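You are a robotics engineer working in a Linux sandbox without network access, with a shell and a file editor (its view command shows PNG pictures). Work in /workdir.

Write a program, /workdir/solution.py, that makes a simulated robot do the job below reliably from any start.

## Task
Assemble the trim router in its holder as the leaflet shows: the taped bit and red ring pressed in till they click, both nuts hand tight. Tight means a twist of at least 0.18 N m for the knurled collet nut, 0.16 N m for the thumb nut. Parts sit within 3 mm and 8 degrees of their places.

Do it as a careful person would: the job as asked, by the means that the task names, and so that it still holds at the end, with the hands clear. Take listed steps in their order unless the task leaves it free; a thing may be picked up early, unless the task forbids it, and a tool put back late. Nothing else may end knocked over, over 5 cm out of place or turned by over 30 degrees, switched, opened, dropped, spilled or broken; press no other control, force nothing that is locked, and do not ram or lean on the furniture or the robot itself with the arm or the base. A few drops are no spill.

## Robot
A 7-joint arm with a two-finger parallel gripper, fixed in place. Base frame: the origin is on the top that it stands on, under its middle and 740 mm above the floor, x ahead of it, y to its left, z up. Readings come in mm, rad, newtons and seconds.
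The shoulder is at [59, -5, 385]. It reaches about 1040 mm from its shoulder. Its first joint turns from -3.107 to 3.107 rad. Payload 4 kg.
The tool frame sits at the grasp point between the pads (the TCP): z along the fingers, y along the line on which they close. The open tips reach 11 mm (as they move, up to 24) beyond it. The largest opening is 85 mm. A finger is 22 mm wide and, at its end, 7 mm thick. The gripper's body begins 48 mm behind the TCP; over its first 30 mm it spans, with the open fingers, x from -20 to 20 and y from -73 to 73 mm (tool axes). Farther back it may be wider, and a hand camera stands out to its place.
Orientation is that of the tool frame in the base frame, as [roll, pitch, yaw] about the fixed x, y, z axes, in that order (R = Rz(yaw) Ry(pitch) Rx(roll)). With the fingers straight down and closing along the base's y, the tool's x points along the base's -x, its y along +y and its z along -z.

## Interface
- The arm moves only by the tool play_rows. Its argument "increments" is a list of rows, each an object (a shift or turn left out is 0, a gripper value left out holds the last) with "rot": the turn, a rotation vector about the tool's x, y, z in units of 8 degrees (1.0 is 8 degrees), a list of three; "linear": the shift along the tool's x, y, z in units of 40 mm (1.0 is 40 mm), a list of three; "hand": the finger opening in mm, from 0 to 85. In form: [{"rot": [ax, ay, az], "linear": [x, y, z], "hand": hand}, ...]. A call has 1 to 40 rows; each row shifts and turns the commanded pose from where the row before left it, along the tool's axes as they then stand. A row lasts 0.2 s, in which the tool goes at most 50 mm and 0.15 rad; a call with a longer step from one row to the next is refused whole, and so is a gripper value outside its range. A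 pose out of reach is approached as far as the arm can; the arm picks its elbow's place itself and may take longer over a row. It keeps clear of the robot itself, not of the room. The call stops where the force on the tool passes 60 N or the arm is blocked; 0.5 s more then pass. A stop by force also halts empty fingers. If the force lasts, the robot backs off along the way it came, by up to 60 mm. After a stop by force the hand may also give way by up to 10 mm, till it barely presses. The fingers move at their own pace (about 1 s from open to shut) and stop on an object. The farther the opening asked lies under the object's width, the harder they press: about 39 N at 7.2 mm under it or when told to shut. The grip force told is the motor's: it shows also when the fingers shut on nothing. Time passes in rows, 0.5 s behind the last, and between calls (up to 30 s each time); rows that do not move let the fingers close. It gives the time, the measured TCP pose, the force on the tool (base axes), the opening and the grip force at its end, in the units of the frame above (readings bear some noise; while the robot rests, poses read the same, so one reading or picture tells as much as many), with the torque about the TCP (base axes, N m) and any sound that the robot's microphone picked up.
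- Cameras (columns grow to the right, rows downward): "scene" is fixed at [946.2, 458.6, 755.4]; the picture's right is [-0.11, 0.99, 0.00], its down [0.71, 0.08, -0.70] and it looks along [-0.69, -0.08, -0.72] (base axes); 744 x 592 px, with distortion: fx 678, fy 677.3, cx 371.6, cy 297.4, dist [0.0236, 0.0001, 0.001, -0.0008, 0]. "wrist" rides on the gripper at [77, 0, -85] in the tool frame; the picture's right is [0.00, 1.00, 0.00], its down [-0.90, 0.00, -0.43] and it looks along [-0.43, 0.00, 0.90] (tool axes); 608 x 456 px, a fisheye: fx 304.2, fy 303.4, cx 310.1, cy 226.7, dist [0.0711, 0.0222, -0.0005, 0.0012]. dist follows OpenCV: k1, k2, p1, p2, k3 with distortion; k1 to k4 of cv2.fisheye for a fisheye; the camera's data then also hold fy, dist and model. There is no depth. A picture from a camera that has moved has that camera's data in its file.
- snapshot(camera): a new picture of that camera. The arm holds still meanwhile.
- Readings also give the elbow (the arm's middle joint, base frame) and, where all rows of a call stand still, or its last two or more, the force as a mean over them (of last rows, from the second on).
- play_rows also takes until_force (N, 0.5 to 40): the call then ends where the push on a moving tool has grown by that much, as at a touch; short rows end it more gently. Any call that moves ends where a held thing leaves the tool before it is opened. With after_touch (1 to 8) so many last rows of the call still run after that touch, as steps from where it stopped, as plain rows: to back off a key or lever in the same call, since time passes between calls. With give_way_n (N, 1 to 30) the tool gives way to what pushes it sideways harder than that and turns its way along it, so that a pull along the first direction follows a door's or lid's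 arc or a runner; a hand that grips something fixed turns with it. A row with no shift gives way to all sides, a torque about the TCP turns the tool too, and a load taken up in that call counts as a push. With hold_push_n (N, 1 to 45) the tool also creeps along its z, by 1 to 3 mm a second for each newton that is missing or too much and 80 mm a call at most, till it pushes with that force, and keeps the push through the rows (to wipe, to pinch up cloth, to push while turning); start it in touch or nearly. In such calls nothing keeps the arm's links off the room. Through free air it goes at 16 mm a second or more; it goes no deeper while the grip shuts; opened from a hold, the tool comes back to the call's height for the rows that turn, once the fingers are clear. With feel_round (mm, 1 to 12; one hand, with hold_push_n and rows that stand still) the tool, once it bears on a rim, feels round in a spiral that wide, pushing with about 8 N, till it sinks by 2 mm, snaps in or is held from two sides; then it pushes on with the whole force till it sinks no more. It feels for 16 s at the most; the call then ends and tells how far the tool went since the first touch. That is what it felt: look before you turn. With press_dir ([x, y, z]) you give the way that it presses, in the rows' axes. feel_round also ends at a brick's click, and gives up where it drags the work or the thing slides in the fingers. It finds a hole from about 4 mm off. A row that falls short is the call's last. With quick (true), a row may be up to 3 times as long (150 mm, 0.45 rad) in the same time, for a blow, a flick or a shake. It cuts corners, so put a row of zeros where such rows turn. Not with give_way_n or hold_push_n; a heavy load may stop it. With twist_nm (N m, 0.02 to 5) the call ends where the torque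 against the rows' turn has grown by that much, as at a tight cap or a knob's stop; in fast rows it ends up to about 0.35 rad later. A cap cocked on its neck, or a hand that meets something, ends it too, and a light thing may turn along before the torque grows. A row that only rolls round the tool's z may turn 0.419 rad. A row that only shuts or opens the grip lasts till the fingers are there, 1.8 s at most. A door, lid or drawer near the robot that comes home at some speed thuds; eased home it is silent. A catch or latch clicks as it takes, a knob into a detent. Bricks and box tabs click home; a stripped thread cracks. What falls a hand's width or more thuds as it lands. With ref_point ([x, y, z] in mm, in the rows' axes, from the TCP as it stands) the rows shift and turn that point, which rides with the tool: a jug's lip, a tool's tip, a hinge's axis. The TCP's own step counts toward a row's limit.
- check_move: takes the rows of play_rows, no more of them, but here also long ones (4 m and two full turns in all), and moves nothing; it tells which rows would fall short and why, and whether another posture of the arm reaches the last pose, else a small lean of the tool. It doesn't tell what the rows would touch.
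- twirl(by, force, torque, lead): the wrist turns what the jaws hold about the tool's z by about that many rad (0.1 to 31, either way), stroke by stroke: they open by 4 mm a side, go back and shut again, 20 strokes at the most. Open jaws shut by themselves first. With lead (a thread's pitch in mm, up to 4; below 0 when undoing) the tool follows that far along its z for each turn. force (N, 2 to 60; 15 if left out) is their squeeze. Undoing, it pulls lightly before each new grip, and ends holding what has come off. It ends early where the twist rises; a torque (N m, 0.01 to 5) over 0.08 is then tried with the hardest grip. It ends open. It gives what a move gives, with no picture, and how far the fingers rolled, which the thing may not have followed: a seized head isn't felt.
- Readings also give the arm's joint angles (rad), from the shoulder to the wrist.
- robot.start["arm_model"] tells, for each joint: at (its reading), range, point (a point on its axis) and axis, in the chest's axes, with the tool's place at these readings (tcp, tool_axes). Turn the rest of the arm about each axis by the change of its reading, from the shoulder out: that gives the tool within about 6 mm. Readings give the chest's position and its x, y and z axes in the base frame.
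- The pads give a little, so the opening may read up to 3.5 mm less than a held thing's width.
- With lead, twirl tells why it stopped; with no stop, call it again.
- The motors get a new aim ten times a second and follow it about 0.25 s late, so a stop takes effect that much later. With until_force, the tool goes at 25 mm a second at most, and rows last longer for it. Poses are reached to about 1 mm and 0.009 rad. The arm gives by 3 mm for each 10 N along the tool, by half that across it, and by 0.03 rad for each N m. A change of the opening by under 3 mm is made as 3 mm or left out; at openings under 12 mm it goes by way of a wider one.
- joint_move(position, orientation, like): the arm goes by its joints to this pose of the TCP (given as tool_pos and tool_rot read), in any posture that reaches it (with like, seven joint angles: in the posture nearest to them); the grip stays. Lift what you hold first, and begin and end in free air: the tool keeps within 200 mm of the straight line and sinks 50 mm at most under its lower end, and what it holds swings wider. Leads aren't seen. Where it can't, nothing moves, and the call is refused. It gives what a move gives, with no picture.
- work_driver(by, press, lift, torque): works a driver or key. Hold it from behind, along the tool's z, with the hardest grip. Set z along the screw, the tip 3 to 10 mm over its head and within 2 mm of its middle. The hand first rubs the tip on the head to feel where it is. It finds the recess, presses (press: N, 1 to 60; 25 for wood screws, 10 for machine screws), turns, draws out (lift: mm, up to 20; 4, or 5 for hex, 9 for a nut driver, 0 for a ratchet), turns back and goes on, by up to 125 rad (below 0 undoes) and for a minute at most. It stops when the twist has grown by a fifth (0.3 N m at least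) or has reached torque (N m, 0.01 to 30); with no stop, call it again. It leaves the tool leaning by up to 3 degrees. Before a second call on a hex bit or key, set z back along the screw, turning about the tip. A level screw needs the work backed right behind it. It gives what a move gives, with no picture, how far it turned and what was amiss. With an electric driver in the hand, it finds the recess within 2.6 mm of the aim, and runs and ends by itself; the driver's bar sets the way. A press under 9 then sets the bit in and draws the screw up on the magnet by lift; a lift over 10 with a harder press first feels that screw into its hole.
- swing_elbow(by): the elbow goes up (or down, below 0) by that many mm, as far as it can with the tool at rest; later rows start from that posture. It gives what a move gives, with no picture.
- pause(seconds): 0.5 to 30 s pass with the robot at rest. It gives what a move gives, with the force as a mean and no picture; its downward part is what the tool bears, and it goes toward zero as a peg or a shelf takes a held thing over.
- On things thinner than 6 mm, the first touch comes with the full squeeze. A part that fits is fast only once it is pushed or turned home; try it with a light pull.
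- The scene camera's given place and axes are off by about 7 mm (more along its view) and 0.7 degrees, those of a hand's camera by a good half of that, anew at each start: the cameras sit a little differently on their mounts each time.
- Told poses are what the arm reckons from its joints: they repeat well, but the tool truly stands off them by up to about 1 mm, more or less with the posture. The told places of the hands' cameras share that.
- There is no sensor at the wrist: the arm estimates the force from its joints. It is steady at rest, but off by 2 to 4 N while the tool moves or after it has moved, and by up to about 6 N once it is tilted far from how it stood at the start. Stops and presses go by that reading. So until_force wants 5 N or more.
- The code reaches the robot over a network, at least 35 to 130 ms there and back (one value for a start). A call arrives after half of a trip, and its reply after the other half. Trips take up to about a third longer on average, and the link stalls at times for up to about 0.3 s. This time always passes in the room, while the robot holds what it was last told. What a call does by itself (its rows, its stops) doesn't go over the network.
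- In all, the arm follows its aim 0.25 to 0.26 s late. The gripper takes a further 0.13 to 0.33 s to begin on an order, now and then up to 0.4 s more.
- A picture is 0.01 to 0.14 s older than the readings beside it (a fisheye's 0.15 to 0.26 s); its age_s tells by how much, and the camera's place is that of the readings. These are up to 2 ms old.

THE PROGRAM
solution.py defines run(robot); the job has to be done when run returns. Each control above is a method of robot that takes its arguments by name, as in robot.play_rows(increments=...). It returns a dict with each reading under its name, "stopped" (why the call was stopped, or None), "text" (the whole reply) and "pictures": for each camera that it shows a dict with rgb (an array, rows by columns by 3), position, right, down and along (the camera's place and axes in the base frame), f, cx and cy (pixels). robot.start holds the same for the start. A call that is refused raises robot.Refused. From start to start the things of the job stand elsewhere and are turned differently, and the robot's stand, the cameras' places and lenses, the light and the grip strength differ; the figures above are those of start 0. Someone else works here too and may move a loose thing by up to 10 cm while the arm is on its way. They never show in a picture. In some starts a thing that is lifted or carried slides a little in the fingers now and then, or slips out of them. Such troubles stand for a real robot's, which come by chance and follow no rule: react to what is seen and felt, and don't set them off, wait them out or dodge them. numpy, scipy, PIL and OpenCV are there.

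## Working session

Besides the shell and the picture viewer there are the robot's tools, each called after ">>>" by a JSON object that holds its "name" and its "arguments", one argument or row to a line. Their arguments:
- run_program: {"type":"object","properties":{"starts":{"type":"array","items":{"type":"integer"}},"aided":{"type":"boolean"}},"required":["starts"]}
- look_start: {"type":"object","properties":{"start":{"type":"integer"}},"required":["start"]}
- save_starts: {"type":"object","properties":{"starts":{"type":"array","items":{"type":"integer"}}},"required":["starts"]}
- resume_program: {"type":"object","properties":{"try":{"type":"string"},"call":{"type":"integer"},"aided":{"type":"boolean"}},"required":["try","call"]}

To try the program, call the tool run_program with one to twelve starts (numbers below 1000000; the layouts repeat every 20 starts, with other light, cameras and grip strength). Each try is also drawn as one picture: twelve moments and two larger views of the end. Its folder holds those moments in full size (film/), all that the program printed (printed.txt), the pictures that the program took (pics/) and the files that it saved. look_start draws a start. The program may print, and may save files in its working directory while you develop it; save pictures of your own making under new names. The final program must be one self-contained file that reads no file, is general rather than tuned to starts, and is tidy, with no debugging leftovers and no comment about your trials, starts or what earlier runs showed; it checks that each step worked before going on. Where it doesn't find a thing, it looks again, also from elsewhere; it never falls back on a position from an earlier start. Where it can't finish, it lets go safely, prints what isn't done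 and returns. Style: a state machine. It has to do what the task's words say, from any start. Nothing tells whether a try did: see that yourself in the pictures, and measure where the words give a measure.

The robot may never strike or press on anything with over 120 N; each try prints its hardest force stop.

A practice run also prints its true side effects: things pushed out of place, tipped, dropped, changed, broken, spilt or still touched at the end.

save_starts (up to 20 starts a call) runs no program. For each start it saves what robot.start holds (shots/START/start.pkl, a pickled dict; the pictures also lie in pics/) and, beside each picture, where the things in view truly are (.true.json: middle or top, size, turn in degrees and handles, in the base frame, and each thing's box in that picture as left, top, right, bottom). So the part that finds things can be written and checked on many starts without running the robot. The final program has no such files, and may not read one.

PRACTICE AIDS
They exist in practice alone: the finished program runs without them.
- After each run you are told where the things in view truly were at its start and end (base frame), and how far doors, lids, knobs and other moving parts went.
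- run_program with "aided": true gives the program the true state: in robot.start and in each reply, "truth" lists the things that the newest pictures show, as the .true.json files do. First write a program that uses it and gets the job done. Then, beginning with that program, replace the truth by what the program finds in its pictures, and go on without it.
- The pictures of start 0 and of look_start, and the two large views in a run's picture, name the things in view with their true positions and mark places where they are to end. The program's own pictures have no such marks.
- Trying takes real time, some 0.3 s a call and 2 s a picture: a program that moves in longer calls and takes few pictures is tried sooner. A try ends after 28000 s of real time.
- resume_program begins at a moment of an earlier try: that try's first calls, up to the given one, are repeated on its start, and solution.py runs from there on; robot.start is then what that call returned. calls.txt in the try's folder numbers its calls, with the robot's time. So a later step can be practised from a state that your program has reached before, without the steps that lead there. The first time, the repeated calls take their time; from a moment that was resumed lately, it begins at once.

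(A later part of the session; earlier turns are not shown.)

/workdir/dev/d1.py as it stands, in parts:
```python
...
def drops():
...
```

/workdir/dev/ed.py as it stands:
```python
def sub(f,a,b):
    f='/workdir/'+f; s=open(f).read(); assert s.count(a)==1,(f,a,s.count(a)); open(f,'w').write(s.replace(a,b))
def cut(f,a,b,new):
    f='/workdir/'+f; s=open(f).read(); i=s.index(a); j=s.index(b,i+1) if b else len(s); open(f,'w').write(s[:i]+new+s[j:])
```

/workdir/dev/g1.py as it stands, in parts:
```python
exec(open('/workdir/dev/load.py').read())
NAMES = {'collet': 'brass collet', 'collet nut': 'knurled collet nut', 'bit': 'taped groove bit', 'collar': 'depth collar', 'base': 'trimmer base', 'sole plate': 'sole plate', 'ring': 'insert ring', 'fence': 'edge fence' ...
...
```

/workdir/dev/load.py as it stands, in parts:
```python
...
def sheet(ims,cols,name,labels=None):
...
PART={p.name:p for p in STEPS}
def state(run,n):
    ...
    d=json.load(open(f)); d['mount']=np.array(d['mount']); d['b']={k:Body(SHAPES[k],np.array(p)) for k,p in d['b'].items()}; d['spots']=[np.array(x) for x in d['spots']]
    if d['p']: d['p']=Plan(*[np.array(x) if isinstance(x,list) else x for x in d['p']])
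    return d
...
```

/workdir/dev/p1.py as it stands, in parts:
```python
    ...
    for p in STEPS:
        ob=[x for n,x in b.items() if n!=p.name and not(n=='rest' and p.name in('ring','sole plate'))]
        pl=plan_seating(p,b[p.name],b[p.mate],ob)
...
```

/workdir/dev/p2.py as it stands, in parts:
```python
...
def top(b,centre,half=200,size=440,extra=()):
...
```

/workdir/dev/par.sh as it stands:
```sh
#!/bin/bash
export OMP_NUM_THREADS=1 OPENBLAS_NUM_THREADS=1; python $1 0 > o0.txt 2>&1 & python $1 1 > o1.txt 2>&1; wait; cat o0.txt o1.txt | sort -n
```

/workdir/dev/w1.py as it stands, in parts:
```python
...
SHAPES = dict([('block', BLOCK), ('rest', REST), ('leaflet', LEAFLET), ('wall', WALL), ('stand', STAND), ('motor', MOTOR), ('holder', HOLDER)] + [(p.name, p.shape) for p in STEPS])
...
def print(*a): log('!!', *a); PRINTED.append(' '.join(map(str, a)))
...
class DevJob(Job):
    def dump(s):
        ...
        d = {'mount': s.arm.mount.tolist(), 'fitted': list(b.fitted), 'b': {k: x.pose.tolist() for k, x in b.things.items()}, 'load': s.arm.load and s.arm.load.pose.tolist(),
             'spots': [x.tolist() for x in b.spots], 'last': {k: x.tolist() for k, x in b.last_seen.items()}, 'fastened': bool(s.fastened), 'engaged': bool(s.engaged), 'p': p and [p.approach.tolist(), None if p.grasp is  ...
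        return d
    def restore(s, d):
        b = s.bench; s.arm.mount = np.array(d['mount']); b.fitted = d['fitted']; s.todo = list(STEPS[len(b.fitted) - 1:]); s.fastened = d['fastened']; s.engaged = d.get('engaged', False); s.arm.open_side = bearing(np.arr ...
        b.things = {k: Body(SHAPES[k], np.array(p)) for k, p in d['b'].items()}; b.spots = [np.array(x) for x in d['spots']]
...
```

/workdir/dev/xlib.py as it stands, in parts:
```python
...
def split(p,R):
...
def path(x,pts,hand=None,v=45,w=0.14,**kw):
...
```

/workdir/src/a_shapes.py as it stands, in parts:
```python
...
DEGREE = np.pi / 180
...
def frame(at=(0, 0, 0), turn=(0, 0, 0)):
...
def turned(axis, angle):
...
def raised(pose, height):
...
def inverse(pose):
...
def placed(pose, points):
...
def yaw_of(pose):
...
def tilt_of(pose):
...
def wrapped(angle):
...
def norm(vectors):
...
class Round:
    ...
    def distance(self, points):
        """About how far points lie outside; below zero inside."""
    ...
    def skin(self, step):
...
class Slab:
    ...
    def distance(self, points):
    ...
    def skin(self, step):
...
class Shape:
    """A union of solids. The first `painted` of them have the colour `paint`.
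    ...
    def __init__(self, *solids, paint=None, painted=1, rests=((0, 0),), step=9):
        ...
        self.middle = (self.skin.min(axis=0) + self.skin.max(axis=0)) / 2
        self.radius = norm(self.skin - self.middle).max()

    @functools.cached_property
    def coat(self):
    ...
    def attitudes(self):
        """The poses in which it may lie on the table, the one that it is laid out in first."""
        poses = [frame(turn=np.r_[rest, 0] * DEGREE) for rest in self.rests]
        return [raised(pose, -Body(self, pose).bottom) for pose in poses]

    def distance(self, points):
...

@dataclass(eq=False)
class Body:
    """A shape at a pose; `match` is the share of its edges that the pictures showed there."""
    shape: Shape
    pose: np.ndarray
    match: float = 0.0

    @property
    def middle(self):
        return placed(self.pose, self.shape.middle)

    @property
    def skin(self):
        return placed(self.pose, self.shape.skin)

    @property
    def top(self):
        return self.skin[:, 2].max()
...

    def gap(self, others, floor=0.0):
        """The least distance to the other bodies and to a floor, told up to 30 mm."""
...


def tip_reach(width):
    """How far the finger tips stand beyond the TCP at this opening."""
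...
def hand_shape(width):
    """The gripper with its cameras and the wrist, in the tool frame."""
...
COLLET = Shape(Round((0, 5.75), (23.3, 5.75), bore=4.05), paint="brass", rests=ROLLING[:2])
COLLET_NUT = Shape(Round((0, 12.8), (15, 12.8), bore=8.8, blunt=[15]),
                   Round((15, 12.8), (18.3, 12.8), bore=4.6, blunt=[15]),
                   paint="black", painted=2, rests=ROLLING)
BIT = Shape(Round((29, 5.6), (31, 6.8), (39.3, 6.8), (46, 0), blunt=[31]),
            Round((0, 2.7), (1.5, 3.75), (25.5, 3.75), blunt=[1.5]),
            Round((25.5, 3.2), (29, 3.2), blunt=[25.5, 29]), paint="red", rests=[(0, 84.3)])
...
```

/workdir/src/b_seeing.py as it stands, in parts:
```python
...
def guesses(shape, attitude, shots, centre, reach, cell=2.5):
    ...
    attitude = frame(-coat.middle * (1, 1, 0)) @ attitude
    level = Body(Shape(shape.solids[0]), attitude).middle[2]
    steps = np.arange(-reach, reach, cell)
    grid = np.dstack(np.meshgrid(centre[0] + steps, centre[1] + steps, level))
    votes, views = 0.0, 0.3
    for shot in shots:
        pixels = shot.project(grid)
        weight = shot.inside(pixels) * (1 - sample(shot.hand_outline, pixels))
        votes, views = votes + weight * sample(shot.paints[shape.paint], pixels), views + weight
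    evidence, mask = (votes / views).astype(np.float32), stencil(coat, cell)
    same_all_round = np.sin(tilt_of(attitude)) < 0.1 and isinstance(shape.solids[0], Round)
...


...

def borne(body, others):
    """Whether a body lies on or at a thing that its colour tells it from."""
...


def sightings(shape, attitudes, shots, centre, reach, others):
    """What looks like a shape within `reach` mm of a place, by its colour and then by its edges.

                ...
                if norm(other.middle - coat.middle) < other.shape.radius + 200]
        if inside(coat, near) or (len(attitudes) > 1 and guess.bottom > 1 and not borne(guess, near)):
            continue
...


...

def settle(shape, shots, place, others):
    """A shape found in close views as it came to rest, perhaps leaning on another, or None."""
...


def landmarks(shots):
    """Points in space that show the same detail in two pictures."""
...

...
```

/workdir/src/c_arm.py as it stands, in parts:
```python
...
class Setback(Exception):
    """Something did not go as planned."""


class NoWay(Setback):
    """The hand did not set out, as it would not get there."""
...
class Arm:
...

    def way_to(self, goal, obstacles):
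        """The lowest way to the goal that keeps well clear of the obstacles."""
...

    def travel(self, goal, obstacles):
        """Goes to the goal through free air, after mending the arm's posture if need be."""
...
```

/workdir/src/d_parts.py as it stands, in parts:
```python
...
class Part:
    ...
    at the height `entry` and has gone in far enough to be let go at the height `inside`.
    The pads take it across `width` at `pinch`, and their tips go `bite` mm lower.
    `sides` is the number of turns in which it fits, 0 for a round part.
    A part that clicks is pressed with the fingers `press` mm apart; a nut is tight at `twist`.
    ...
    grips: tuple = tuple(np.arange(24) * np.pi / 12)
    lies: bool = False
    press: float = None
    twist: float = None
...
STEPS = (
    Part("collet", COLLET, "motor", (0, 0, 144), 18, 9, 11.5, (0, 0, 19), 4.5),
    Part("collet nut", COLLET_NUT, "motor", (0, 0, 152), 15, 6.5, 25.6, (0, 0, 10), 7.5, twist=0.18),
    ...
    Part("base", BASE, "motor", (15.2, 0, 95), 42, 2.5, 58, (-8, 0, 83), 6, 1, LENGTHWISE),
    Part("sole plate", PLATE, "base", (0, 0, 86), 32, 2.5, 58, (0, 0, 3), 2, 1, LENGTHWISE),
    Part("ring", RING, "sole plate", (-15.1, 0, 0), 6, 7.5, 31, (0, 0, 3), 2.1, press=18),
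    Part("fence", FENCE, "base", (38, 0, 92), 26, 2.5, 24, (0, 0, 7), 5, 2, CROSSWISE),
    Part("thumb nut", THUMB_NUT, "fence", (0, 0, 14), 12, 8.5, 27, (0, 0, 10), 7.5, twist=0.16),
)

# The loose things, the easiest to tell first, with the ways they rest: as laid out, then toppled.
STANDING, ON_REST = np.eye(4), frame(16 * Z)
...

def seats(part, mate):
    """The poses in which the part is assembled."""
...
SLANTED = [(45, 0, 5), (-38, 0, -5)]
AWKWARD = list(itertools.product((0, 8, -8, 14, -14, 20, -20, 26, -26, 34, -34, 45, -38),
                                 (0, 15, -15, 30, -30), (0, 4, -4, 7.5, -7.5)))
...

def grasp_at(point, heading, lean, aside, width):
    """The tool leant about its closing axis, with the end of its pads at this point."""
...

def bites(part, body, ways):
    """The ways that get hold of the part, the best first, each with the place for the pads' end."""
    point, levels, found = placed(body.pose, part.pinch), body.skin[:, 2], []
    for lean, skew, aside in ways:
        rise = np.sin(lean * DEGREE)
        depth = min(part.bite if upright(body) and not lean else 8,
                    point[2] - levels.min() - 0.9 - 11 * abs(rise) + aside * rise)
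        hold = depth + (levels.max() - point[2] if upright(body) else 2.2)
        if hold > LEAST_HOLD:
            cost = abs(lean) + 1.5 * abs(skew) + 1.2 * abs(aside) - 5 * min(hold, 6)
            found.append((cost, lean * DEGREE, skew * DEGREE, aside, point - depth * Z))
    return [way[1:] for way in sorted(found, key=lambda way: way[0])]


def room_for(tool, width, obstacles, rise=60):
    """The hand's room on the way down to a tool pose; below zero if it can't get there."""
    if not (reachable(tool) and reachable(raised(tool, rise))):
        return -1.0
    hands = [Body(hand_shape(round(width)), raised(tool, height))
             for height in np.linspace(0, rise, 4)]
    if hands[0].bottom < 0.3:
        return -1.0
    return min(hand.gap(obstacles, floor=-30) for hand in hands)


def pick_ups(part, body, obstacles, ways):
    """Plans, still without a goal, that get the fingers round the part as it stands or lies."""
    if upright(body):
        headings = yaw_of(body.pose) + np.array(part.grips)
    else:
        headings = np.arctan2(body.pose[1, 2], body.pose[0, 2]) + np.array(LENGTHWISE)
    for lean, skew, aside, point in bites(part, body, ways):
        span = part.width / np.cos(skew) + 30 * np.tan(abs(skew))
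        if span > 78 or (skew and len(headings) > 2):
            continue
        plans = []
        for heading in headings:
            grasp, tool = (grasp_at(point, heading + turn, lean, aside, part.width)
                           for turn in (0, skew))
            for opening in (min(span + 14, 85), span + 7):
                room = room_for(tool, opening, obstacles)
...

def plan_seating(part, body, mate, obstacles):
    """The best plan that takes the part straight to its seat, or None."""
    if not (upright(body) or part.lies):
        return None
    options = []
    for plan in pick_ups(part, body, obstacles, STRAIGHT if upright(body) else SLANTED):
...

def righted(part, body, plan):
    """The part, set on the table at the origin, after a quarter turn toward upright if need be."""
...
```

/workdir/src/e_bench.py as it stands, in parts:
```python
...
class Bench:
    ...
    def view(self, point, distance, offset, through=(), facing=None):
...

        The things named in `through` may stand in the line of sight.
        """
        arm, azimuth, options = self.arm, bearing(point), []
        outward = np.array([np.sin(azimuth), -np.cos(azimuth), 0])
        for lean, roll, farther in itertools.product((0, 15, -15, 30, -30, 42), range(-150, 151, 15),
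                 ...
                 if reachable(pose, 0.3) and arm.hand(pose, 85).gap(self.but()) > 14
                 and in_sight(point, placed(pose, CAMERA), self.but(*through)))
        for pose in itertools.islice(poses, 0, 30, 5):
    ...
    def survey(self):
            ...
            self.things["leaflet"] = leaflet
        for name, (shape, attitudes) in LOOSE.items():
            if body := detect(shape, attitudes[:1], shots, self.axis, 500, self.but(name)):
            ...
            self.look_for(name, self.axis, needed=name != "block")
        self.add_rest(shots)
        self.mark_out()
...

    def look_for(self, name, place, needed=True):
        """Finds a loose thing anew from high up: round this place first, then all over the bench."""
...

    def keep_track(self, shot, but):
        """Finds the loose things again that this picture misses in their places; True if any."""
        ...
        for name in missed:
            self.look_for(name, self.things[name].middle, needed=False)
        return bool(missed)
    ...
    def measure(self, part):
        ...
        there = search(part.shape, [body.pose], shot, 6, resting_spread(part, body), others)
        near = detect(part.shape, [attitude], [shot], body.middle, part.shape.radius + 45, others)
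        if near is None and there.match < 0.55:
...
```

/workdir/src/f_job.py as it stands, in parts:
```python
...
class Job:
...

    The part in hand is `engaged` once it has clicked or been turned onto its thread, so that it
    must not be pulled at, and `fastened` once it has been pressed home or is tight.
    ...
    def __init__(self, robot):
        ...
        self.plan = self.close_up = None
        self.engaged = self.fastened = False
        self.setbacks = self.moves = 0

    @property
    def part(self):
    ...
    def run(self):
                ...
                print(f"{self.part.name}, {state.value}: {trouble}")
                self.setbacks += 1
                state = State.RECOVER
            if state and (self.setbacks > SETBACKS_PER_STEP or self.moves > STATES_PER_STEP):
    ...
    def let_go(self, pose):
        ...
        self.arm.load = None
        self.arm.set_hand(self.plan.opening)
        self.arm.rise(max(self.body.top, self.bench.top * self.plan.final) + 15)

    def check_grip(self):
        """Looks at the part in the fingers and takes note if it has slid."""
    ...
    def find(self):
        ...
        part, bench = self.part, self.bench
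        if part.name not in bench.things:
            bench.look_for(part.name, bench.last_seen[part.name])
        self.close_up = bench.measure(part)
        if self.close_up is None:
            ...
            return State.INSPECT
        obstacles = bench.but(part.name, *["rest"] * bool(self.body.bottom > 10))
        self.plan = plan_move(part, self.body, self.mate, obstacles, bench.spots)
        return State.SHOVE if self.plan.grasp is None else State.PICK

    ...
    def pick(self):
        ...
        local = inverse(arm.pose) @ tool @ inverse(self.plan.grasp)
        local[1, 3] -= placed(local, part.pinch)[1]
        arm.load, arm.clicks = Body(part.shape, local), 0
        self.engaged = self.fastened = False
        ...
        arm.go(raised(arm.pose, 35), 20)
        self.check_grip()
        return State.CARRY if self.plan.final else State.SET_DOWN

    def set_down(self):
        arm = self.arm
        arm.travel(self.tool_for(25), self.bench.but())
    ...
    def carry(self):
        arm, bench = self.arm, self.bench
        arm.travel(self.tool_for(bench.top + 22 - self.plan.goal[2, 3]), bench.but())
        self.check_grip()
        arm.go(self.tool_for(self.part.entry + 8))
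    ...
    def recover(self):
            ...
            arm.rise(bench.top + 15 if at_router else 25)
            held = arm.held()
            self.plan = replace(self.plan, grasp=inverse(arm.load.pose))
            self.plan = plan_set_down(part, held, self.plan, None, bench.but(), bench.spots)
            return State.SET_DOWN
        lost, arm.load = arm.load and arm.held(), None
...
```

View /workdir/pics/v.png

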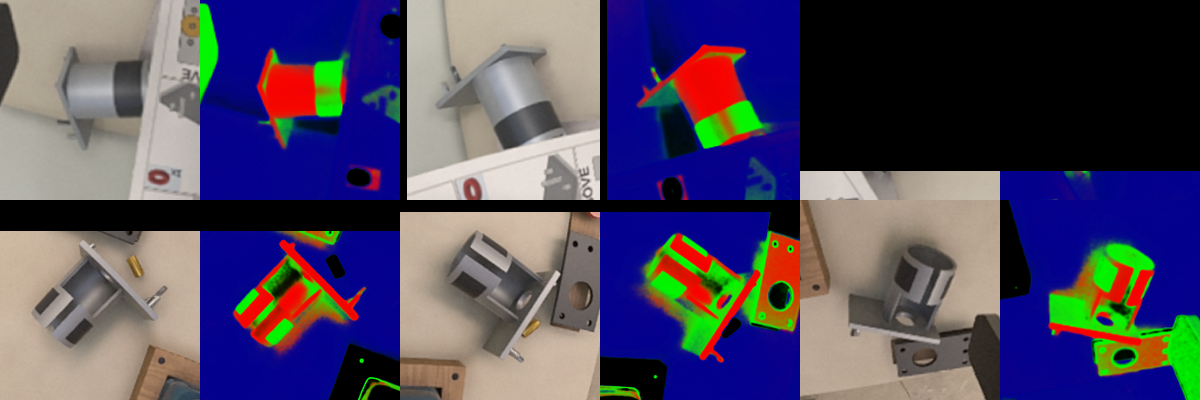

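```bash
cd /workdir/dev; python - <<'E'
from ed import *
A='src/a_shapes.py'; B='src/b_seeing.py'
sub(B,'''    votes, views = 0.0, 0.3
    for shot in shots:
        pixels = shot.project(grid)
        weight = shot.inside(pixels) * (1 - sample(shot.hand_outline, pixels))
        votes, views = votes + weight * sample(shot.paints[shape.paint], pixels), views + weight
''','''    shaded = shape is BASE and tilt_of(attitude) > 1
    votes, views = 0.0, 0.3
    for shot in shots:
        pixels, odds = shot.project(grid), shot.paints[shape.paint] + shaded * shot.paints["black"]
        weight = shot.inside(pixels) * (1 - sample(shot.hand_outline, pixels))
        votes, views = votes + weight * sample(odds, pixels), views + weight
''')
sub(B,'    level = Body(Shape(shape.solids[0]), attitude).middle[2]\n','    level = placed(attitude, shape.face)[2]\n')
sub(A,'''        self.radius = norm(self.skin - self.middle).max()
''','''        self.radius = norm(self.skin - self.middle).max()
        self.face = solids[0].skin(step).mean(axis=0)
''')
cut(B,'def settle(','def landmarks(','''def leaning(body, shots, others):
    """Fits of a body that is roughly in its place, but may lean any way."""
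    shape, pivot = body.shape, placed(body.pose, body.shape.face)
    leans = [placed(turned(Z, 2 * np.pi * i / count), 0.035 * count * X)
             for count in (5, 10, 15, 20) for i in range(count)]
    spins = (0, 0.15, -0.15, 3, -3, np.pi) if isinstance(shape.solids[0], Slab) else (0,)
    poses = [frame(pivot, lean) @ turned(Z, spin) @ frame(-pivot) @ body.pose
             for lean in leans for spin in spins]
    poses = [raised(pose, max(0, -Body(shape, pose).bottom)) for pose in poses]
    zoom = np.clip(shape.radius / shots[0].pixel_size(pivot) / 60, 0.6, 2)
    loose = (8, 8, 12, 0.2, 0.2, 0.15)
    return [fit(search(shape, poses, shot, 4 + shape.radius / 4, loose, others, keep=6), shots, loose,
                others, reaches=(8 * zoom, 6 * zoom, 4 * zoom, 3, 2, 1.5)) for shot in shots]


def settle(shape, shots, place, others):
    """A shape found in close views as it came to rest, perhaps leaning on another, or None."""
    others = [other for other in others if norm(other.middle - place) < other.shape.radius + 200]
    level = traces(shape, shots, place, 30 + shape.radius / 2, others)
    return level, [body for start in level[:3:2] for body in leaning(start, shots, others)]


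''')
E
N='base,sole plate,collet,ring,collar' ./par.sh f4.py
```

```text
0 collet T 132 | H [6, 119] | C m0.47 p0.74 e7 t90 ; m0.70 p0.61 e1 t50 | 2s 2s
3 collar T 0 | H [1] | C m0.77 p0.64 e0 t0 ; m0.77 p0.65 e1 t0 | 1s 3s
4 base T 92 | H [44, 28, 307, 463] | C m0.67 p0.43 e1 t90 ; m0.77 p0.42 e1 t92 | 30s 33s
5 sole plate T 21 | H [10] | C m0.39 p0.63 e10 t0 ; m0.69 p0.61 e1 t21 | 3s 24s
6 ring T 16 | H [4] | C m0.54 p0.90 e4 t0 ; m0.73 p0.89 e1 t13 | 1s 2s
9 collet T 0 | H [1, 173] | C m0.82 p0.61 e1 t0 ; m0.70 p0.60 e1 t8 | 1s 1s
12 collar T 10 | H [3] | C m0.40 p0.80 e6 t0 ; m0.80 p0.74 e3 t10 | 1s 3s
13 base T 90 | H [1, 100, 274, 311] | C m0.45 p0.47 e1 t90 ; m0.51 p0.46 e1 t90 | 26s 63s
14 ring T 0 | H [2] | C m0.90 p0.93 e1 t0 ; m0.91 p0.93 e1 t2 | 1s 1s
16 collet T 0 | H [1, 320] | C m0.89 p0.57 e1 t0 ; m0.72 p0.60 e2 t6 | 2s 1s
18 collar T 180 | H [1] | C m0.64 p0.68 e1 t0 ; m0.67 p0.67 e1 t1 | 1s 2s
19 base T 28 | H [21, 35, 383] | C m0.21 p0.61 e10 t0 ; m0.61 p0.65 e1 t28 | 36s 52s
20 sole plate T 10 | H [2] | C m0.39 p0.39 e2 t0 ; m0.71 p0.37 e1 t10 | 4s 21s
21 ring T 0 | H [1] | C m0.92 p0.92 e1 t0 ; m0.93 p0.92 e1 t1 | 1s 1s
23 collet T 0 | H [1, 183] | C m0.83 p0.58 e1 t0 ; m0.83 p0.57 e1 t1 | 1s 1s
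26 collet T 0 | H [1, 322] | C m0.70 p0.60 e1 t0 ; m0.79 p0.67 e2 t5 | 2s 2s
29 collar T 0 | H [1] | C m0.73 p0.68 e1 t0 ; m0.74 p0.67 e1 t0 | 1s 2s
30 base T 38 | H [294, 292, 34, 23] | C m0.22 p0.46 e29 t0 ; m0.61 p0.40 e1 t38 | 34s 69s
31 sole plate T 23 | H [4] | C m0.31 p0.41 e6 t0 ; m0.85 p0.53 e0 t23 | 4s 24s
32 ring T 0 | H [1] | C m0.83 p0.94 e1 t0 ; m0.85 p0.94 e1 t6 | 1s 1s
```

```bash
cd /workdir/dev; python - <<'E'
from ed import *
A='src/a_shapes.py'; B='src/b_seeing.py'; C='src/c_arm.py'; D='src/d_parts.py'; E='src/e_bench.py'; F='src/f_job.py'
sub(A,'''    def gap(self, others, floor=0.0):''','''    def spun(self, turn):
        """The body turned about its middle by a rotation vector."""
        return Body(self.shape, frame(self.middle, turn) @ frame(-self.middle) @ self.pose)

    def levelled(self, tilt=None):
        """The body turned to this tilt, or else to the nearest in which it can rest by itself."""
        now, hinge = tilt_of(self.pose), np.cross(Z, self.pose[:3, 2])
        if tilt is None:
            tilt = min(map(tilt_of, self.shape.attitudes), key=lambda rest: abs(rest - now))
        return self.spun(hinge / max(norm(hinge), 1e-9) * (tilt - now))

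    def grounded(self):
        return Body(self.shape, raised(self.pose, -self.bottom))

    @property
    def askew(self):
        return abs(tilt_of(self.pose) - tilt_of(self.levelled().pose)) > 5 * DEGREE

    def gap(self, others, floor=0.0):''')
sub(A,'''        poses = [frame(turn=np.r_[rest, 0] * DEGREE) for rest in self.rests]
        return [raised(pose, -Body(self, pose).bottom) for pose in poses]
''','''        return [Body(self, frame(turn=np.r_[rest, 0] * DEGREE)).grounded().pose
                for rest in self.rests]
''')
cut(B,'def settle(','def landmarks(','''def settle(shape, shots, place, others):
    """A shape found in close views as it came to rest, perhaps leaning on another; or None."""
    others = [other for other in others if norm(other.middle - place) < other.shape.radius + 200]
    found = traces(shape, shots, place, 30 + shape.radius / 2, others)
    for body in [body for start in found[:3:2] for body in leaning(start, shots, others)]:
        if not body.askew:
            body = body.levelled().grounded() if body.bottom < 7 else body.levelled()
            body = fit(body, shots, (2, 2, 2 * (body.bottom > 1), 0, 0, 0.05), others)
        if body.bottom > -3 and (borne(body, others, 4) or body.bottom < 1 and not body.askew):
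            found.append(body)
    found = [body for body in found if paint_share(body, shots, others) > 0.12]
    best = max(found, key=lambda body: body.match - 0.12 * body.askew, default=None)
    return best if best and best.match > 0.4 + 0.1 * best.askew else None


''')
cut(B,'def borne(','def sightings(','''def borne(body, others, slack):
    """Whether a body lies on or at a thing that its colour tells it from."""
    bearers = [other for other in others if other.shape.paint not in (None, body.shape.paint)]
    return body.gap(bearers, floor=-30) < slack


''')
sub(B,"not borne(guess, near)):","not borne(guess, near, 9)):")

# arm
sub(C,'''class NoWay(Setback):''','''class Missing(Setback):
    """A search of the whole bench was in vain."""
    weight = 5


class NoWay(Setback):''')
sub(C,'''    """Something did not go as planned."""
''','''    """Something did not go as planned."""
    weight = 1
''')
cut(C,'    def way_to(','    def travel(','''    def stance(self):
        """The present stance, with the roll counted on as the last joint counts it."""
        stance = stance_of(self.pose)
        if abs(stance[5]) > 2.5 and abs(self.joints[6]) > 1.5:
            stance[5] = self.joints[6] + wrapped(stance[5] - self.joints[6])
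        return stance

    def way_to(self, goal, obstacles):
        """The lowest way to the goal that keeps well clear of the obstacles."""
        start, end = self.stance(), stance_of(goal)
        rooms = np.array([self.gap(pose, obstacles) - 2.5 for pose in (self.pose, goal)])
        floor = HEADROOM if norm((goal - self.pose)[:2, 3]) > 130 and not self.load else 0
        heights = [0, *np.arange(min(start[2], end[2]) + 15, 760, 15 if self.load else 30)]
        for margin, height in itertools.product((16, 8, 3), heights):
            room = np.minimum(rooms, margin)
            above = [np.r_[s[:2], max(s[2], height), s[3:]] for s in (start, end)]
            up, over, down = (sweep(*ends) for ends in itertools.pairwise([start, *above, end]))
            if (self.clear([up[-1], *over], obstacles, margin if height else min(room), floor)
                    and self.clear([self.pose, *up], obstacles, room[0])
                    and self.clear([over[-1], *down], obstacles, room[1])):
                return up + over + down
        raise NoWay("there is no clear way")

    def skim(self, goal, obstacles):
        """Carries the load low over the table toward a high goal, as far as that way is free."""
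        start, end = self.stance(), stance_of(goal)
        room = min(self.gap(self.pose, obstacles) - 2.5, 12)
        for share, lift in itertools.product(np.arange(0.8, 0.15, -0.1), (0, 12)):
            up = start + (0, 0, lift, 0, 0, 0)
            near = np.r_[up[:2] + share * (end - start)[:2], up[2:5], end[5]]
            way, above = sweep(up, near), pose_of(np.r_[near[:2], end[2], near[3:]])
            if (self.clear([way[-1], above], obstacles, 19) and all(map(reachable, way))
                    and self.clear([self.pose, pose_of(up), *way], obstacles, room)):
                return self.follow([pose_of(up), *way])
        return None

''')

# parts
sub(D,'''    The pads take it across `width` at `pinch`, and their tips go `bite` mm lower.
''','''    The pads take it across `width` at `pinch`, and their tips go `bite` mm lower; when it lies
    on its side, they take it at its round `waist`.
''')
sub(D,'''    lies: bool = False
''','''    waist: tuple = None
    lies: bool = False
''')
cut(D,'    Part("collet",','    Part("sole plate"','''    Part("collet", COLLET, "motor", (0, 0, 144), 18, 9, 11.5, (0, 0, 19), 4.5, waist=(0, 0, 14)),
    Part("collet nut", COLLET_NUT, "motor", (0, 0, 152), 15, 6.5, 25.6, (0, 0, 10), 7.5,
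         waist=(0, 0, 12), twist=0.18),
    Part("bit", BIT, "motor", (0, 0, 144), 26.5, 15, 13.6, (0, 0, 35), 5.5,
         waist=(0, 0, 35), lies=True, press=0),
    Part("collar", COLLAR, "motor", (0, 0, 81.2), 56, 41, 59.1, (0, 0, 11), 3, 1),
    Part("base", BASE, "motor", (15.2, 0, 95), 42, 2.5, 58, (-8, 0, 83), 6, 1, LENGTHWISE,
         waist=(-15.2, 0, 22)),
''')
sub(D,'27, (0, 0, 10), 7.5, twist=0.16),','27, (0, 0, 10), 7.5,\n         waist=(0, 0, 12), twist=0.16),')
cut(D,'# The loose things','def seats(','''# The loose things, the easiest to tell first, with the heights at which they are laid out.
LOOSE = {
    "base": (BASE, 0), "collar": (COLLAR, 0), "sole plate": (PLATE, 16), "ring": (RING, 16),
    "block": (BLOCK, 0), "fence": (FENCE, 0), "thumb nut": (THUMB_NUT, 0),
    "collet nut": (COLLET_NUT, 0), "bit": (BIT, 0), "collet": (COLLET, 0),
}


def upright(body):
    return tilt_of(body.pose) < 5 * DEGREE


def on_side(body):
    return np.sin(tilt_of(body.pose)) > 0.9


''')
sub(D,'AWKWARD = list(','TURNING = list(itertools.product((54, -36), [0], (0, 4, -4, 7.5, -7.5)))\nAWKWARD = list(')
cut(D,'@dataclass\nclass Plan','def grasp_at','''@dataclass
class Plan:
    """How a part is to be moved from `start`: to its seat if `final`, else to a better place.

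    `approach` and `grasp` are the tool in the part's frame before and after the fingers shut.
    A plan without a grasp is to shove the part along the table.
    """
    start: np.ndarray
    approach: np.ndarray
    grasp: np.ndarray
    opening: float
    room: float
    goal: np.ndarray = None
    final: bool = False


''')
cut(D,'def bites(','def plan_seating(','''def bites(part, body, ways):
    """The ways that get hold of the part, the best first, each with the place for the pads' end."""
    point, found = placed(body.pose, part.waist if on_side(body) else part.pinch), []
    for lean, skew, aside in ways:
        rise = np.sin(lean * DEGREE)
        depth = min(part.bite if upright(body) and not lean else 8,
                    point[2] - body.bottom - 0.9 - 11 * abs(rise) + aside * rise)
        hold = depth + (2.2 if on_side(body) else body.top - point[2])
        if hold > LEAST_HOLD:
            cost = abs(lean) + 1.5 * abs(skew) + 1.2 * abs(aside) - 5 * min(hold, 6)
            found.append((cost, lean * DEGREE, skew * DEGREE, aside, point - depth * Z))
    return [way[1:] for way in sorted(found, key=lambda way: way[0])]


def room_for(tool, width, obstacles, rise=60):
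    """The hand's room on the way down to a tool pose; below zero if it can't get there."""
    hand = hand_shape(round(width))
    if not (reachable(tool) and reachable(raised(tool, rise))) or Body(hand, tool).bottom < 0.3:
        return -1.0
    return min(Body(hand, raised(tool, height)).gap(obstacles, floor=-30)
               for height in np.linspace(2, rise, 4))


def pick_ups(part, body, obstacles, ways):
    """Plans, still without a goal, that get the fingers round the part as it stands or lies."""
    level = body.levelled()
    obstacles = [other for other in obstacles if other.top > body.bottom + 2.5]
    if not on_side(level):
        headings = yaw_of(level.pose) + np.array(part.grips)
    elif part.waist:
        headings = np.arctan2(level.pose[1, 2], level.pose[0, 2]) + np.array(LENGTHWISE)
    else:
        return
    for lean, skew, aside, point in bites(part, level, ways):
        span = part.width / np.cos(skew) + 30 * np.tan(abs(skew))
        if span > 78 or (skew and len(headings) > 2):
            continue
        plans = []
        for heading in headings:
            grasp, approach = (inverse(level.pose) @ grasp_at(point, way, lean, aside, part.width)
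                               for way in (heading, heading + skew))
            for opening in (min(span + 14, 85), span + 7):
                room = room_for(body.pose @ approach, opening, obstacles)
                if room > 1.5 and room_for(body.pose @ approach, opening, [body]) > 1:
                    plans.append(Plan(body.pose, approach, grasp, opening, room))
                    break
        yield from sorted(plans, key=lambda plan: -min(plan.room, 12))


''')
cut(D,'def righted(',None,'''def quarter_turns(part, body, obstacles):
    """Ways to turn a toppled part a quarter toward upright: a pick-up and the part so turned."""
    level = body.levelled()
    for plan in pick_ups(part, body, obstacles, TURNING):
        for hinge in np.outer((1, -1), (level.pose @ plan.grasp)[:3, 1]):
            goal = level.spun(hinge * np.pi / 2).levelled().grounded()
            tool = goal.pose @ plan.grasp
            if (tilt_of(goal.pose) < tilt_of(level.pose) - 1 and tool[2, 2] < -0.5
                    and Body(hand_shape(round(part.width)), tool).bottom > 0.5):
                yield plan, goal


def plan_set_down(part, level, plan, mate, obstacles, spots):
    """The plan completed by a spot from which the work on the part can go on, or None.

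    `level` is the part as it is to lie, apart from its place and yaw.
    """
    attitude = frame(-level.middle * (1, 1, 0)) @ level.grounded().pose
    spots = sorted(spots, key=lambda spot: norm((spot - level.middle)[:2])
                   + 2 * abs(norm((spot - SHOULDER)[:2]) - 500))
    free = (spot for spot in spots
            if min(other.distance(spot + 5 * Z) for other in obstacles) > part.shape.radius + 22)
    for spot in itertools.islice(free, 0, 60, 3):
        goals = [frame(spot, Z * yaw) @ attitude for yaw in np.arange(12) * np.pi / 6]
        for goal in sorted(goals, key=lambda goal: abs(stance_of(goal @ plan.grasp)[5])):
            there = Body(part.shape, goal)
            if room_for(goal @ plan.grasp, plan.opening, obstacles) < 10:
                continue
            if mate is None:
                onward = [replace(plan, room=np.inf)]
            elif upright(there) or part.lies:
                onward = [plan_seating(part, there, mate, obstacles)]
            else:
                onward = (turn for turn, _ in quarter_turns(part, there, obstacles))
            if any(step and step.room > 10 for step in onward):
                return replace(plan, goal=goal, final=False)
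    return None


def shovers(body, heading, level):
    """Tool poses with the shut fingers just behind the body, their tips at this level."""
    way, skin = placed(turned(Z, heading), X), body.skin
    met = skin[np.abs(skin[:, 2] - level - 6) < 9]
    middle = (met.min(axis=0) + met.max(axis=0)) / 2
    for lean, turn in itertools.product((0, 15, -15, 30, -30), (3, -3, 0, 6, 2, -2, 4, -4)):
        tool = grasp_at((0, 0, 0), heading + turn * np.pi / 6, lean * DEGREE, 0, 0)
        tips = Body(hand_shape(0), tool).skin
        tips = tips[tips[:, 2] < 15]
        back = (met @ way).min() - (tips @ way).max() - 3 - middle @ way
        yield frame(np.r_[(middle + way * back)[:2], level - tips[:, 2].min()]) @ tool


def plan_shove(part, body, obstacles, spots):
    """A plan to shove the part along the table to where the fingers get round it, or None.

    A part that leans or stands on edge is shoved at its top, so that it falls flat.
    """
    falls = body.askew or (on_side(body) and not part.waist)
    flat = body.levelled(None if part.waist else 0).grounded()
    tight = min(body.gap(obstacles, -30) - 1, 3)
    for length, heading in itertools.product((25, 45, 75, 110), np.arange(24) * np.pi / 12):
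        shifts = [frame(placed(turned(Z, heading), far * X)) for far in np.linspace(0, length, 6)]
        end = Body(part.shape, shifts[-1] @ flat.pose)
        if (any(Body(part.shape, shift @ body.pose).gap(obstacles, -30) < tight for shift in shifts)
                or norm((spots - end.middle)[:, :2]).min() > 40 or end.gap(obstacles, -30) < tight
                or all(plan.room < 6 for plan in pick_ups(part, end, obstacles, STRAIGHT))):
            continue
        for tool in shovers(body, heading, body.top - 4 if falls else body.bottom + 1.5):
            if (room_for(tool, 0, [body]) > 1
                    and all(room_for(shift @ tool, 0, obstacles) > 2 for shift in shifts)):
                return Plan(body.pose, inverse(body.pose) @ tool, None, 0, 0, shifts[-1] @ body.pose)
    return None


def plan_move(part, body, mate, obstacles, spots):
    """A plan for the part's next move: to its seat if it can be, else to a better place."""
    level = body.levelled()
    toppled = not (upright(level) or part.lies)
    moves = itertools.chain(
        itertools.islice(quarter_turns(part, body, obstacles), 8 * toppled),
        ((first, level) for first in itertools.islice(pick_ups(part, body, obstacles, AWKWARD), 12)))
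    set_downs = (plan_set_down(part, goal, first, mate, obstacles, spots) for first, goal in moves)
    plan = (plan_seating(part, body, mate, obstacles) or next(filter(None, set_downs), None)
            or plan_shove(part, body, obstacles, spots))
    if plan is None:
        raise Setback("the fingers can't get at it")
    return plan
''')
sub(D,'''    if not (upright(body) or part.lies):
        return None
    options''','''    if body.askew or not (upright(body) or part.lies):
        return None
    options''')

# bench
sub(E,'''        The things named in `through` may stand in the line of sight.
        """
        arm, azimuth, options = self.arm, bearing(point), []
''','''        The things named in `through` and those at the point may stand in the line of sight.
        """
        arm, azimuth, options = self.arm, bearing(point), []
        screens = [body for body in self.but(*through) if body.distance(point) > 5]
''')
sub(E,'in_sight(point, placed(pose, CAMERA), self.but(*through)))','in_sight(point, placed(pose, CAMERA), screens))')
cut(E,'        for name, (shape, attitudes) in LOOSE','        self.add_rest','''        for name, (shape, level) in LOOSE.items():
            attitude = raised(shape.attitudes[0], level)
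            if body := detect(shape, attitude, shots, self.axis, 500, self.but(name)):
                self.things[name] = body
        for name in LOOSE:
            if name not in self.things and not self.look_for(name, self.axis) and name != "block":
                raise Missing(f"the {name} is not to be seen")
''')
cut(E,'    def look_for(','    def keep_track(','''    def examine(self, name):
        """Looks at a thing from three sides to learn how it lies. False if it isn't there."""
        shape, place, shots = self.things[name].shape, self.things[name].middle, []
        for roll, offset in ((-1.3, 10), (0, -65), (1.3, 10)):
            with contextlib.suppress(NoWay):
                shots.append(self.view(place, 65 + shape.radius, offset, [name], bearing(place) + roll))
        self.lose(name, place)
        if len(shots) > 1 and (body := settle(shape, shots, place, self.but())):
            self.things[name] = body
        return name in self.things

    def look_for(self, name, place):
        """Finds a loose thing anew from high up: round this place first, then all over the bench."""
        self.lose(name, place)
        around = [self.axis + placed(turned(Z, bearing(self.axis) + i * np.pi / 3), 230 * X)
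                  for i in range(6)]
        tried = []
        for centre in [place * (1, 1, 0), *sorted(around, key=lambda other: norm(other - place))]:
            try:
                shots = [self.view(centre, 250, offset, self.things, bearing(centre) + roll)
                         for roll, offset in ((-1.4, 20), (0, -60), (1.4, 20))]
            except NoWay:
                continue
            new = (body for body in traces(LOOSE[name][0], shots, centre, 280, self.but())
                   if norm((body.middle - self.axis)[:2]) < 450
                   and all(norm(body.middle - other) > 30 for other in tried))
            for body in itertools.islice(new, 3):
                tried.append(body.middle)
                self.things[name] = body
                if self.examine(name):
                    return True
        self.lose(name, place)
        return False

''')
sub(E,"self.look_for(name, self.things[name].middle, needed=False)","self.look_for(name, self.things[name].middle)")
sub(E,"detect(part.shape, [attitude], [shot]","detect(part.shape, attitude, [shot]")

# job
sub(F,'                self.setbacks += 1\n','                self.setbacks += getattr(trouble, "weight", 1)\n')
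sub(F,'''        self.arm.set_hand(self.plan.opening)
        self.arm.rise(max''','''        self.arm.set_hand(self.plan.opening)
        if self.arm.hand(raised(self.arm.pose, 30)).gap([self.body]) < 0:
            self.arm.go(self.arm.aim @ frame(-55 * Z), 25)
        self.arm.rise(max''')
cut(F,'''        if part.name not in bench.things:
            bench.look_for''','        self.close_up = bench.measure','''        if self.disturbed and part.name in bench.things:
            bench.examine(part.name)
        self.disturbed = True
        if part.name not in bench.things and not bench.look_for(part.name, bench.last_seen[part.name]):
            raise Missing("it is not to be seen")
''')
sub(F,'''        obstacles = bench.but(part.name, *["rest"] * bool(self.body.bottom > 10))
        self.plan = plan_move(part, self.body, self.mate, obstacles, bench.spots)
''','''        self.plan = plan_move(part, self.body, self.mate, bench.but(part.name), bench.spots)
''')
sub(F,'''        self.engaged = self.fastened = False
        self.setbacks = self.moves = 0

    @property''','''        self.disturbed = self.engaged = self.fastened = False
        self.setbacks = self.moves = 0

    @property''')
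sub(F,'''        self.engaged = self.fastened = False
        self.setbacks = self.moves = 0
        return State''','''        self.disturbed = self.engaged = self.fastened = False
        self.setbacks = self.moves = 0
        return State''')
sub(F,'''    The part in hand is `engaged` once''','''    The part in hand is `disturbed` once it may no longer lie as it was laid out, `engaged` once''')
sub(F,'''        local[1, 3] -= placed(local, part.pinch)[1]
''','''        local[1, 3] -= placed(local @ self.plan.grasp, Z * tip_reach(part.width))[1]
''')
sub(F,'''        self.check_grip()
        return State.CARRY if self.plan.final else State.SET_DOWN
''','''        return State.CARRY if self.plan.final else State.SET_DOWN
''')
sub(F,'''        arm.travel(self.tool_for(bench.top + 22 - self.plan.goal[2, 3]), bench.but())
''','''        self.check_grip()
        above = self.tool_for(bench.top + 20 - self.plan.goal[2, 3])
        arm.skim(above, bench.but())
        arm.travel(above, bench.but())
''')
cut(F,'            held = arm.held()\n            self.plan','            return State.SET_DOWN','''            rest = self.plan.start if self.plan.final else self.plan.goal
            back = replace(self.plan, grasp=inverse(arm.load.pose), goal=rest, final=False)
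            self.plan = plan_set_down(part, Body(part.shape, rest), back, None, bench.but(),
                                      bench.spots) or back
''')
sub('dev/w1.py',"'p': p and [p.approach.tolist(),","'disturbed': s.disturbed, 'p': p and [p.start.tolist(), p.approach.tolist(),")
sub('dev/w1.py',"s.engaged = d.get('engaged', False);","s.engaged = d.get('engaged', False); s.disturbed = d.get('disturbed', False);")
sub('dev/load.py',"if d['p']: d['p']=Plan(*[np.array(x) if isinstance(x,list) else x for x in d['p']])","if d['p']: d['p']=Plan(*[None]*(7-len(d['p'])),*[np.array(x) if isinstance(x,list) else x for x in d['p']])")
sub('dev/p1.py'," and not(n=='rest' and p.name in('ring','sole plate'))","")
E
cat > f6.py <<'E'
exec(open('d1.py').read().rsplit("if __name__",1)[0])
only=os.environ.get('N')
for i,x in enumerate(drops()):
    if i%2!=int(sys.argv[1]) or (only and x['name'] not in only.split(',')) or i in(4,): continue
    n=x['name']; sh=SHAPES[n]; K=x['K']; others=[b for k,b in K.items() if k!=n]; t0=time.time()
    b=settle(sh,x['C']+x['H'][:1],x['c'],others); out=f"{i} {n} T{x['truth']['tilt']} "
    if b:
        out+=f"m{b.match:.2f} e{norm(b.middle-x['c']):.0f} t{np.degrees(tilt_of(b.pose)):.0f} {time.time()-t0:.0f}s"; t0=time.time()
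        pickle.dump((b.pose,),open(f'/tmp/f6_{i}.pkl','wb'))
    print(out,flush=True)
E
./par.sh f6.py | paste - - | column -t -s$'\t'; python p1.py
```

```text
0 15 21 24 23 30 30 [ring l8 s0 r30 d236] 15 [thumb nut l0 s0 r3 d126] 5s
1 4 16 [bit SHOVE d75] [collar l8 s0 r20 d131] [base l8 s0 r30 d223] 30 30 20 [thumb nut l0 s0 r30 d184] 12s
2 [collet l8 s0 r2 d23] 30 [bit l0 s0 r10 d92] 14 [base l8 s0 r30 d102] 22 30 24 13 8s
3 18 19 [bit l14 s15 r2 d176] 21 30 [sole plate l8 s0 r30 d226] [ring l20 s0 r30 d308] [fence l20 s0 r30 d360] 18 8s
4 19 23 7 19 30 30 30 [fence l8 s0 r30 d92] 30 2s
5 7 13 [bit l0 s0 r9 d141] 30 [base l0 s0 r30 d275] 30 [ring l0 s0 r30 d220] 30 22 3s
6 [collet l0 s0 r3 d84] 22 2 30 30 30 [ring l14 s0 r30 d268] [fence l45 s0 r21 d328] 15 4s
7 30 30 23 14 30 30 [ring l14 s0 r30 d345] 30 [thumb nut l14 s0 r30 d288] 3s
8 16 15 [bit l0 s0 r14 d46] 30 29 30 30 30 30 3s
9 [collet l8 s0 r2 d287] 17 [bit l0 s0 r11 d146] 15 30 30 30 [fence l26 s15 r30 d302] 30 5s
10 3 26 17 21 30 2 30 30 23 2s
11 19 20 [bit l0 s0 r2 d154] 13 30 30 [ring l20 s0 r30 d304] [fence l34 s15 r30 d410] 30 3s
12 [collet l8 s0 r2 d197] [collet nut l8 s0 r11 d230] [bit l0 s0 r12 d65] 15 15 30 [ring l8 s0 r30 d244] 22 22 12s
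13 16 30 [bit l0 s0 r21 d50] 24 [base l0 s0 r30 d307] [sole plate l0 s0 r30 d217] [ring l20 s0 r30 d312] [fence l14 s0 r30 d306] 4 3s
14 29 22 [bit l0 s0 r21 d16] 20 30 19 [ring l8 s0 r30 d244] [fence l26 s0 r30 d384] [thumb nut l0 s0 r4 d65] 6s
16 17 [collet nut l14 s0 r21 d330] [bit l8 s0 r17 d273] 29 30 30 30 30 30 3s
18 18 12 [bit l0 s0 r3 d166] 23 30 30 [ring l14 s0 r30 d295] [fence l26 s0 r30 d184] 21 4sbash: column: command not found
```

```bash
cd /workdir/dev; cat o0.txt o1.txt | sort -n | paste - - -; cat > f7.py <<'E'
exec(open('d1.py').read().rsplit("if __name__",1)[0])
for i,x in enumerate(drops()):
    if i%2!=int(sys.argv[1]) or not os.path.exists(f'/tmp/f6_{i}.pkl'): continue
    n=x['name']; K=x['K']; part=PART[n]; b=Body(part.shape,pickle.load(open(f'/tmp/f6_{i}.pkl','rb'))[0]); t0=time.time()
    st=state(x['run'],60); spots=st['spots']; K=dict(st['b'],**K)
    for p in STEPS:
        if p is part: break
        K[p.name]=Body(p.shape,seats(p,K[p.mate])[0])
    ob=[o for k,o in K.items() if k!=n]; out=[]
    for _ in range(4):
        try: pl=plan_move(part,b,K[part.mate],ob,spots)
        except Setback: out.append('NONE'); break
        if pl.final: out.append(f'seat r{pl.room:.0f}'); break
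        g=Body(part.shape,pl.goal)
        out.append(f"[{'shove' if pl.grasp is None else 'move'} l{180-np.degrees(tilt_of(b.pose@pl.approach)):.0f} r{pl.room:.0f} d{norm(g.middle-b.middle):.0f} t{np.degrees(tilt_of(pl.goal)):.0f}]")
        b=g.levelled(None if part.waist else 0).grounded()
    if len(out)>1 or out[0]=='NONE': print(i,n,'T',x['truth']['tilt'],*out,f"{time.time()-t0:.0f}s",flush=True)
E
ls ../runs/023_start4 | head -20 | tr '\n' ' '; ./par.sh f7.py
```

```text
0 collet T132 m0.70 e1 t50 3s	1 collet nut T0 m0.83 e1 t0 4s	2 bit T84 m0.49 e1 t84 3s
3 collar T0 m0.77 e0 t0 4s	5 sole plate T21 m0.70 e1 t21 28s	6 ring T16 m0.61 e1 t0 3s
7 fence T0 m0.78 e0 t0 15s	8 thumb nut T0 m0.88 e0 t0 3s	9 collet T0 m0.74 e1 t0 1s
10 collet nut T180 m0.66 e1 t180 5s	11 bit T84 m0.53 e1 t84 3s	12 collar T10 m0.72 e2 t10 4s
13 base T90 m0.48 e1 t90 69s	14 ring T0 m0.90 e1 t0 2s	15 fence T0 m0.86 e1 t0 14s
16 collet T0 m0.79 e1 t0 1s	17 bit T84 m0.52 e1 t84 3s	18 collar T180 m0.69 e1 t0 2s
19 base T28 	20 sole plate T10 m0.72 e1 t10 25s	21 ring T0 m0.93 e1 t0 2s
22 fence T0 m0.75 e1 t0 13s	23 collet T0 m0.79 e1 t0 1s	24 fence T0 m0.75 e1 t0 14s
25 thumb nut T180 m0.67 e0 t180 3s	26 collet T0 m0.69 e1 t0 3s	27 collet nut T90 m0.89 e0 t90 4s
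28 bit T84 m0.60 e1 t84 3s	29 collar T0 m0.74 e1 t0 3s	30 base T38 
31 sole plate T23 m0.82 e0 t23 28s	32 ring T0 m0.83 e1 t0 2s	33 fence T0 m0.75 e0 t0 15s
calls.txt ck_0.json ck_118.json ck_142.json ck_167.json ck_193.json ck_217.json ck_23.json ck_48.json ck_68.json ck_93.json drops.json film film.png log.txt pics printed.txt shots.pkl solution.py 0 collet T 132 [move l10 r3 d189 t90] [move l54 r30 d6 t0] seat r24 3s
5 sole plate T 21 [move l20 r14 d129 t0] seat r18 0s
6 ring T 16 NONE 48s
10 collet nut T 180 NONE 60s
11 bit T 84 NONE 1s
12 collar T 10 [move l10 r12 d209 t0] seat r12 1s
13 base T 90 [move l36 r17 d55 t0] seat r30 0s
15 fence T 0 [move l14 r2 d42 t0] seat r13 1s
17 bit T 84 [move l0 r5 d26 t84] seat r11 0s
20 sole plate T 10 [move l10 r7 d206 t0] seat r24 0s
25 thumb nut T 180 [move l36 r30 d69 t90] [move l36 r30 d5 t0] seat r30 1s
26 collet T 0 [move l0 r14 d240 t0] seat r13 2s
27 collet nut T 90 NONE 9s
28 bit T 84 [move l0 r13 d40 t84] seat r11 0s
31 sole plate T 23 [move l23 r5 d121 t0] seat r21 0s
```

```bash
cd /workdir/dev; cat > f8.py <<'E'
exec(open('d1.py').read().rsplit("if __name__",1)[0])
exec("def top"+open('p2.py').read().split("def top")[1].split("if __name__")[0])
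ims=[]
for i,x in enumerate(drops()):
    if i not in (6,10,11,27): continue
    n=x['name']; K=x['K']; part=PART[n]; b=Body(part.shape,pickle.load(open(f'/tmp/f6_{i}.pkl','rb'))[0]); t0=time.time()
    st=state(x['run'],60); spots=st['spots']; K=dict(st['b'],**K)
    for p in STEPS:
        if p is part: break
        K[p.name]=Body(p.shape,seats(p,K[p.mate])[0])
    ob=[o for k,o in K.items() if k!=n]; K[n]=b
    print(i,n,b.middle,norm((b.middle-SHOULDER)[:2]),{k:round(float(b.gap([o],-30))) for k,o in K.items() if k!=n and b.gap([o],-30)<30},len(list(quarter_turns(part,b,ob))),len(list(itertools.islice(pick_ups(part,b,ob,AWKWARD),20))), len(list(pick_ups(part,b,[],AWKWARD[:30]))))
    ims.append(top(K,b.middle,260,330))
sheet(ims,4,'v.png')
E
python f8.py
```

```text
6 ring [ 401.82 -362.92    7.84] 498.5451098878813 {'holder': 0, 'motor': 25, 'rest': -5} 0 0 147
10 collet nut [ 281.01 -214.51    9.15] 307.99762344093654 {'holder': 1, 'motor': 26} 0 0 170
11 bit [  62.22 -183.97    5.33] 183.98161903990552 {'stand': 17, 'block': -1} 0 0 0
27 collet nut [ 183.16 -211.07   12.58] 244.37545075605945 {'leaflet': -4} 0 0 16
```

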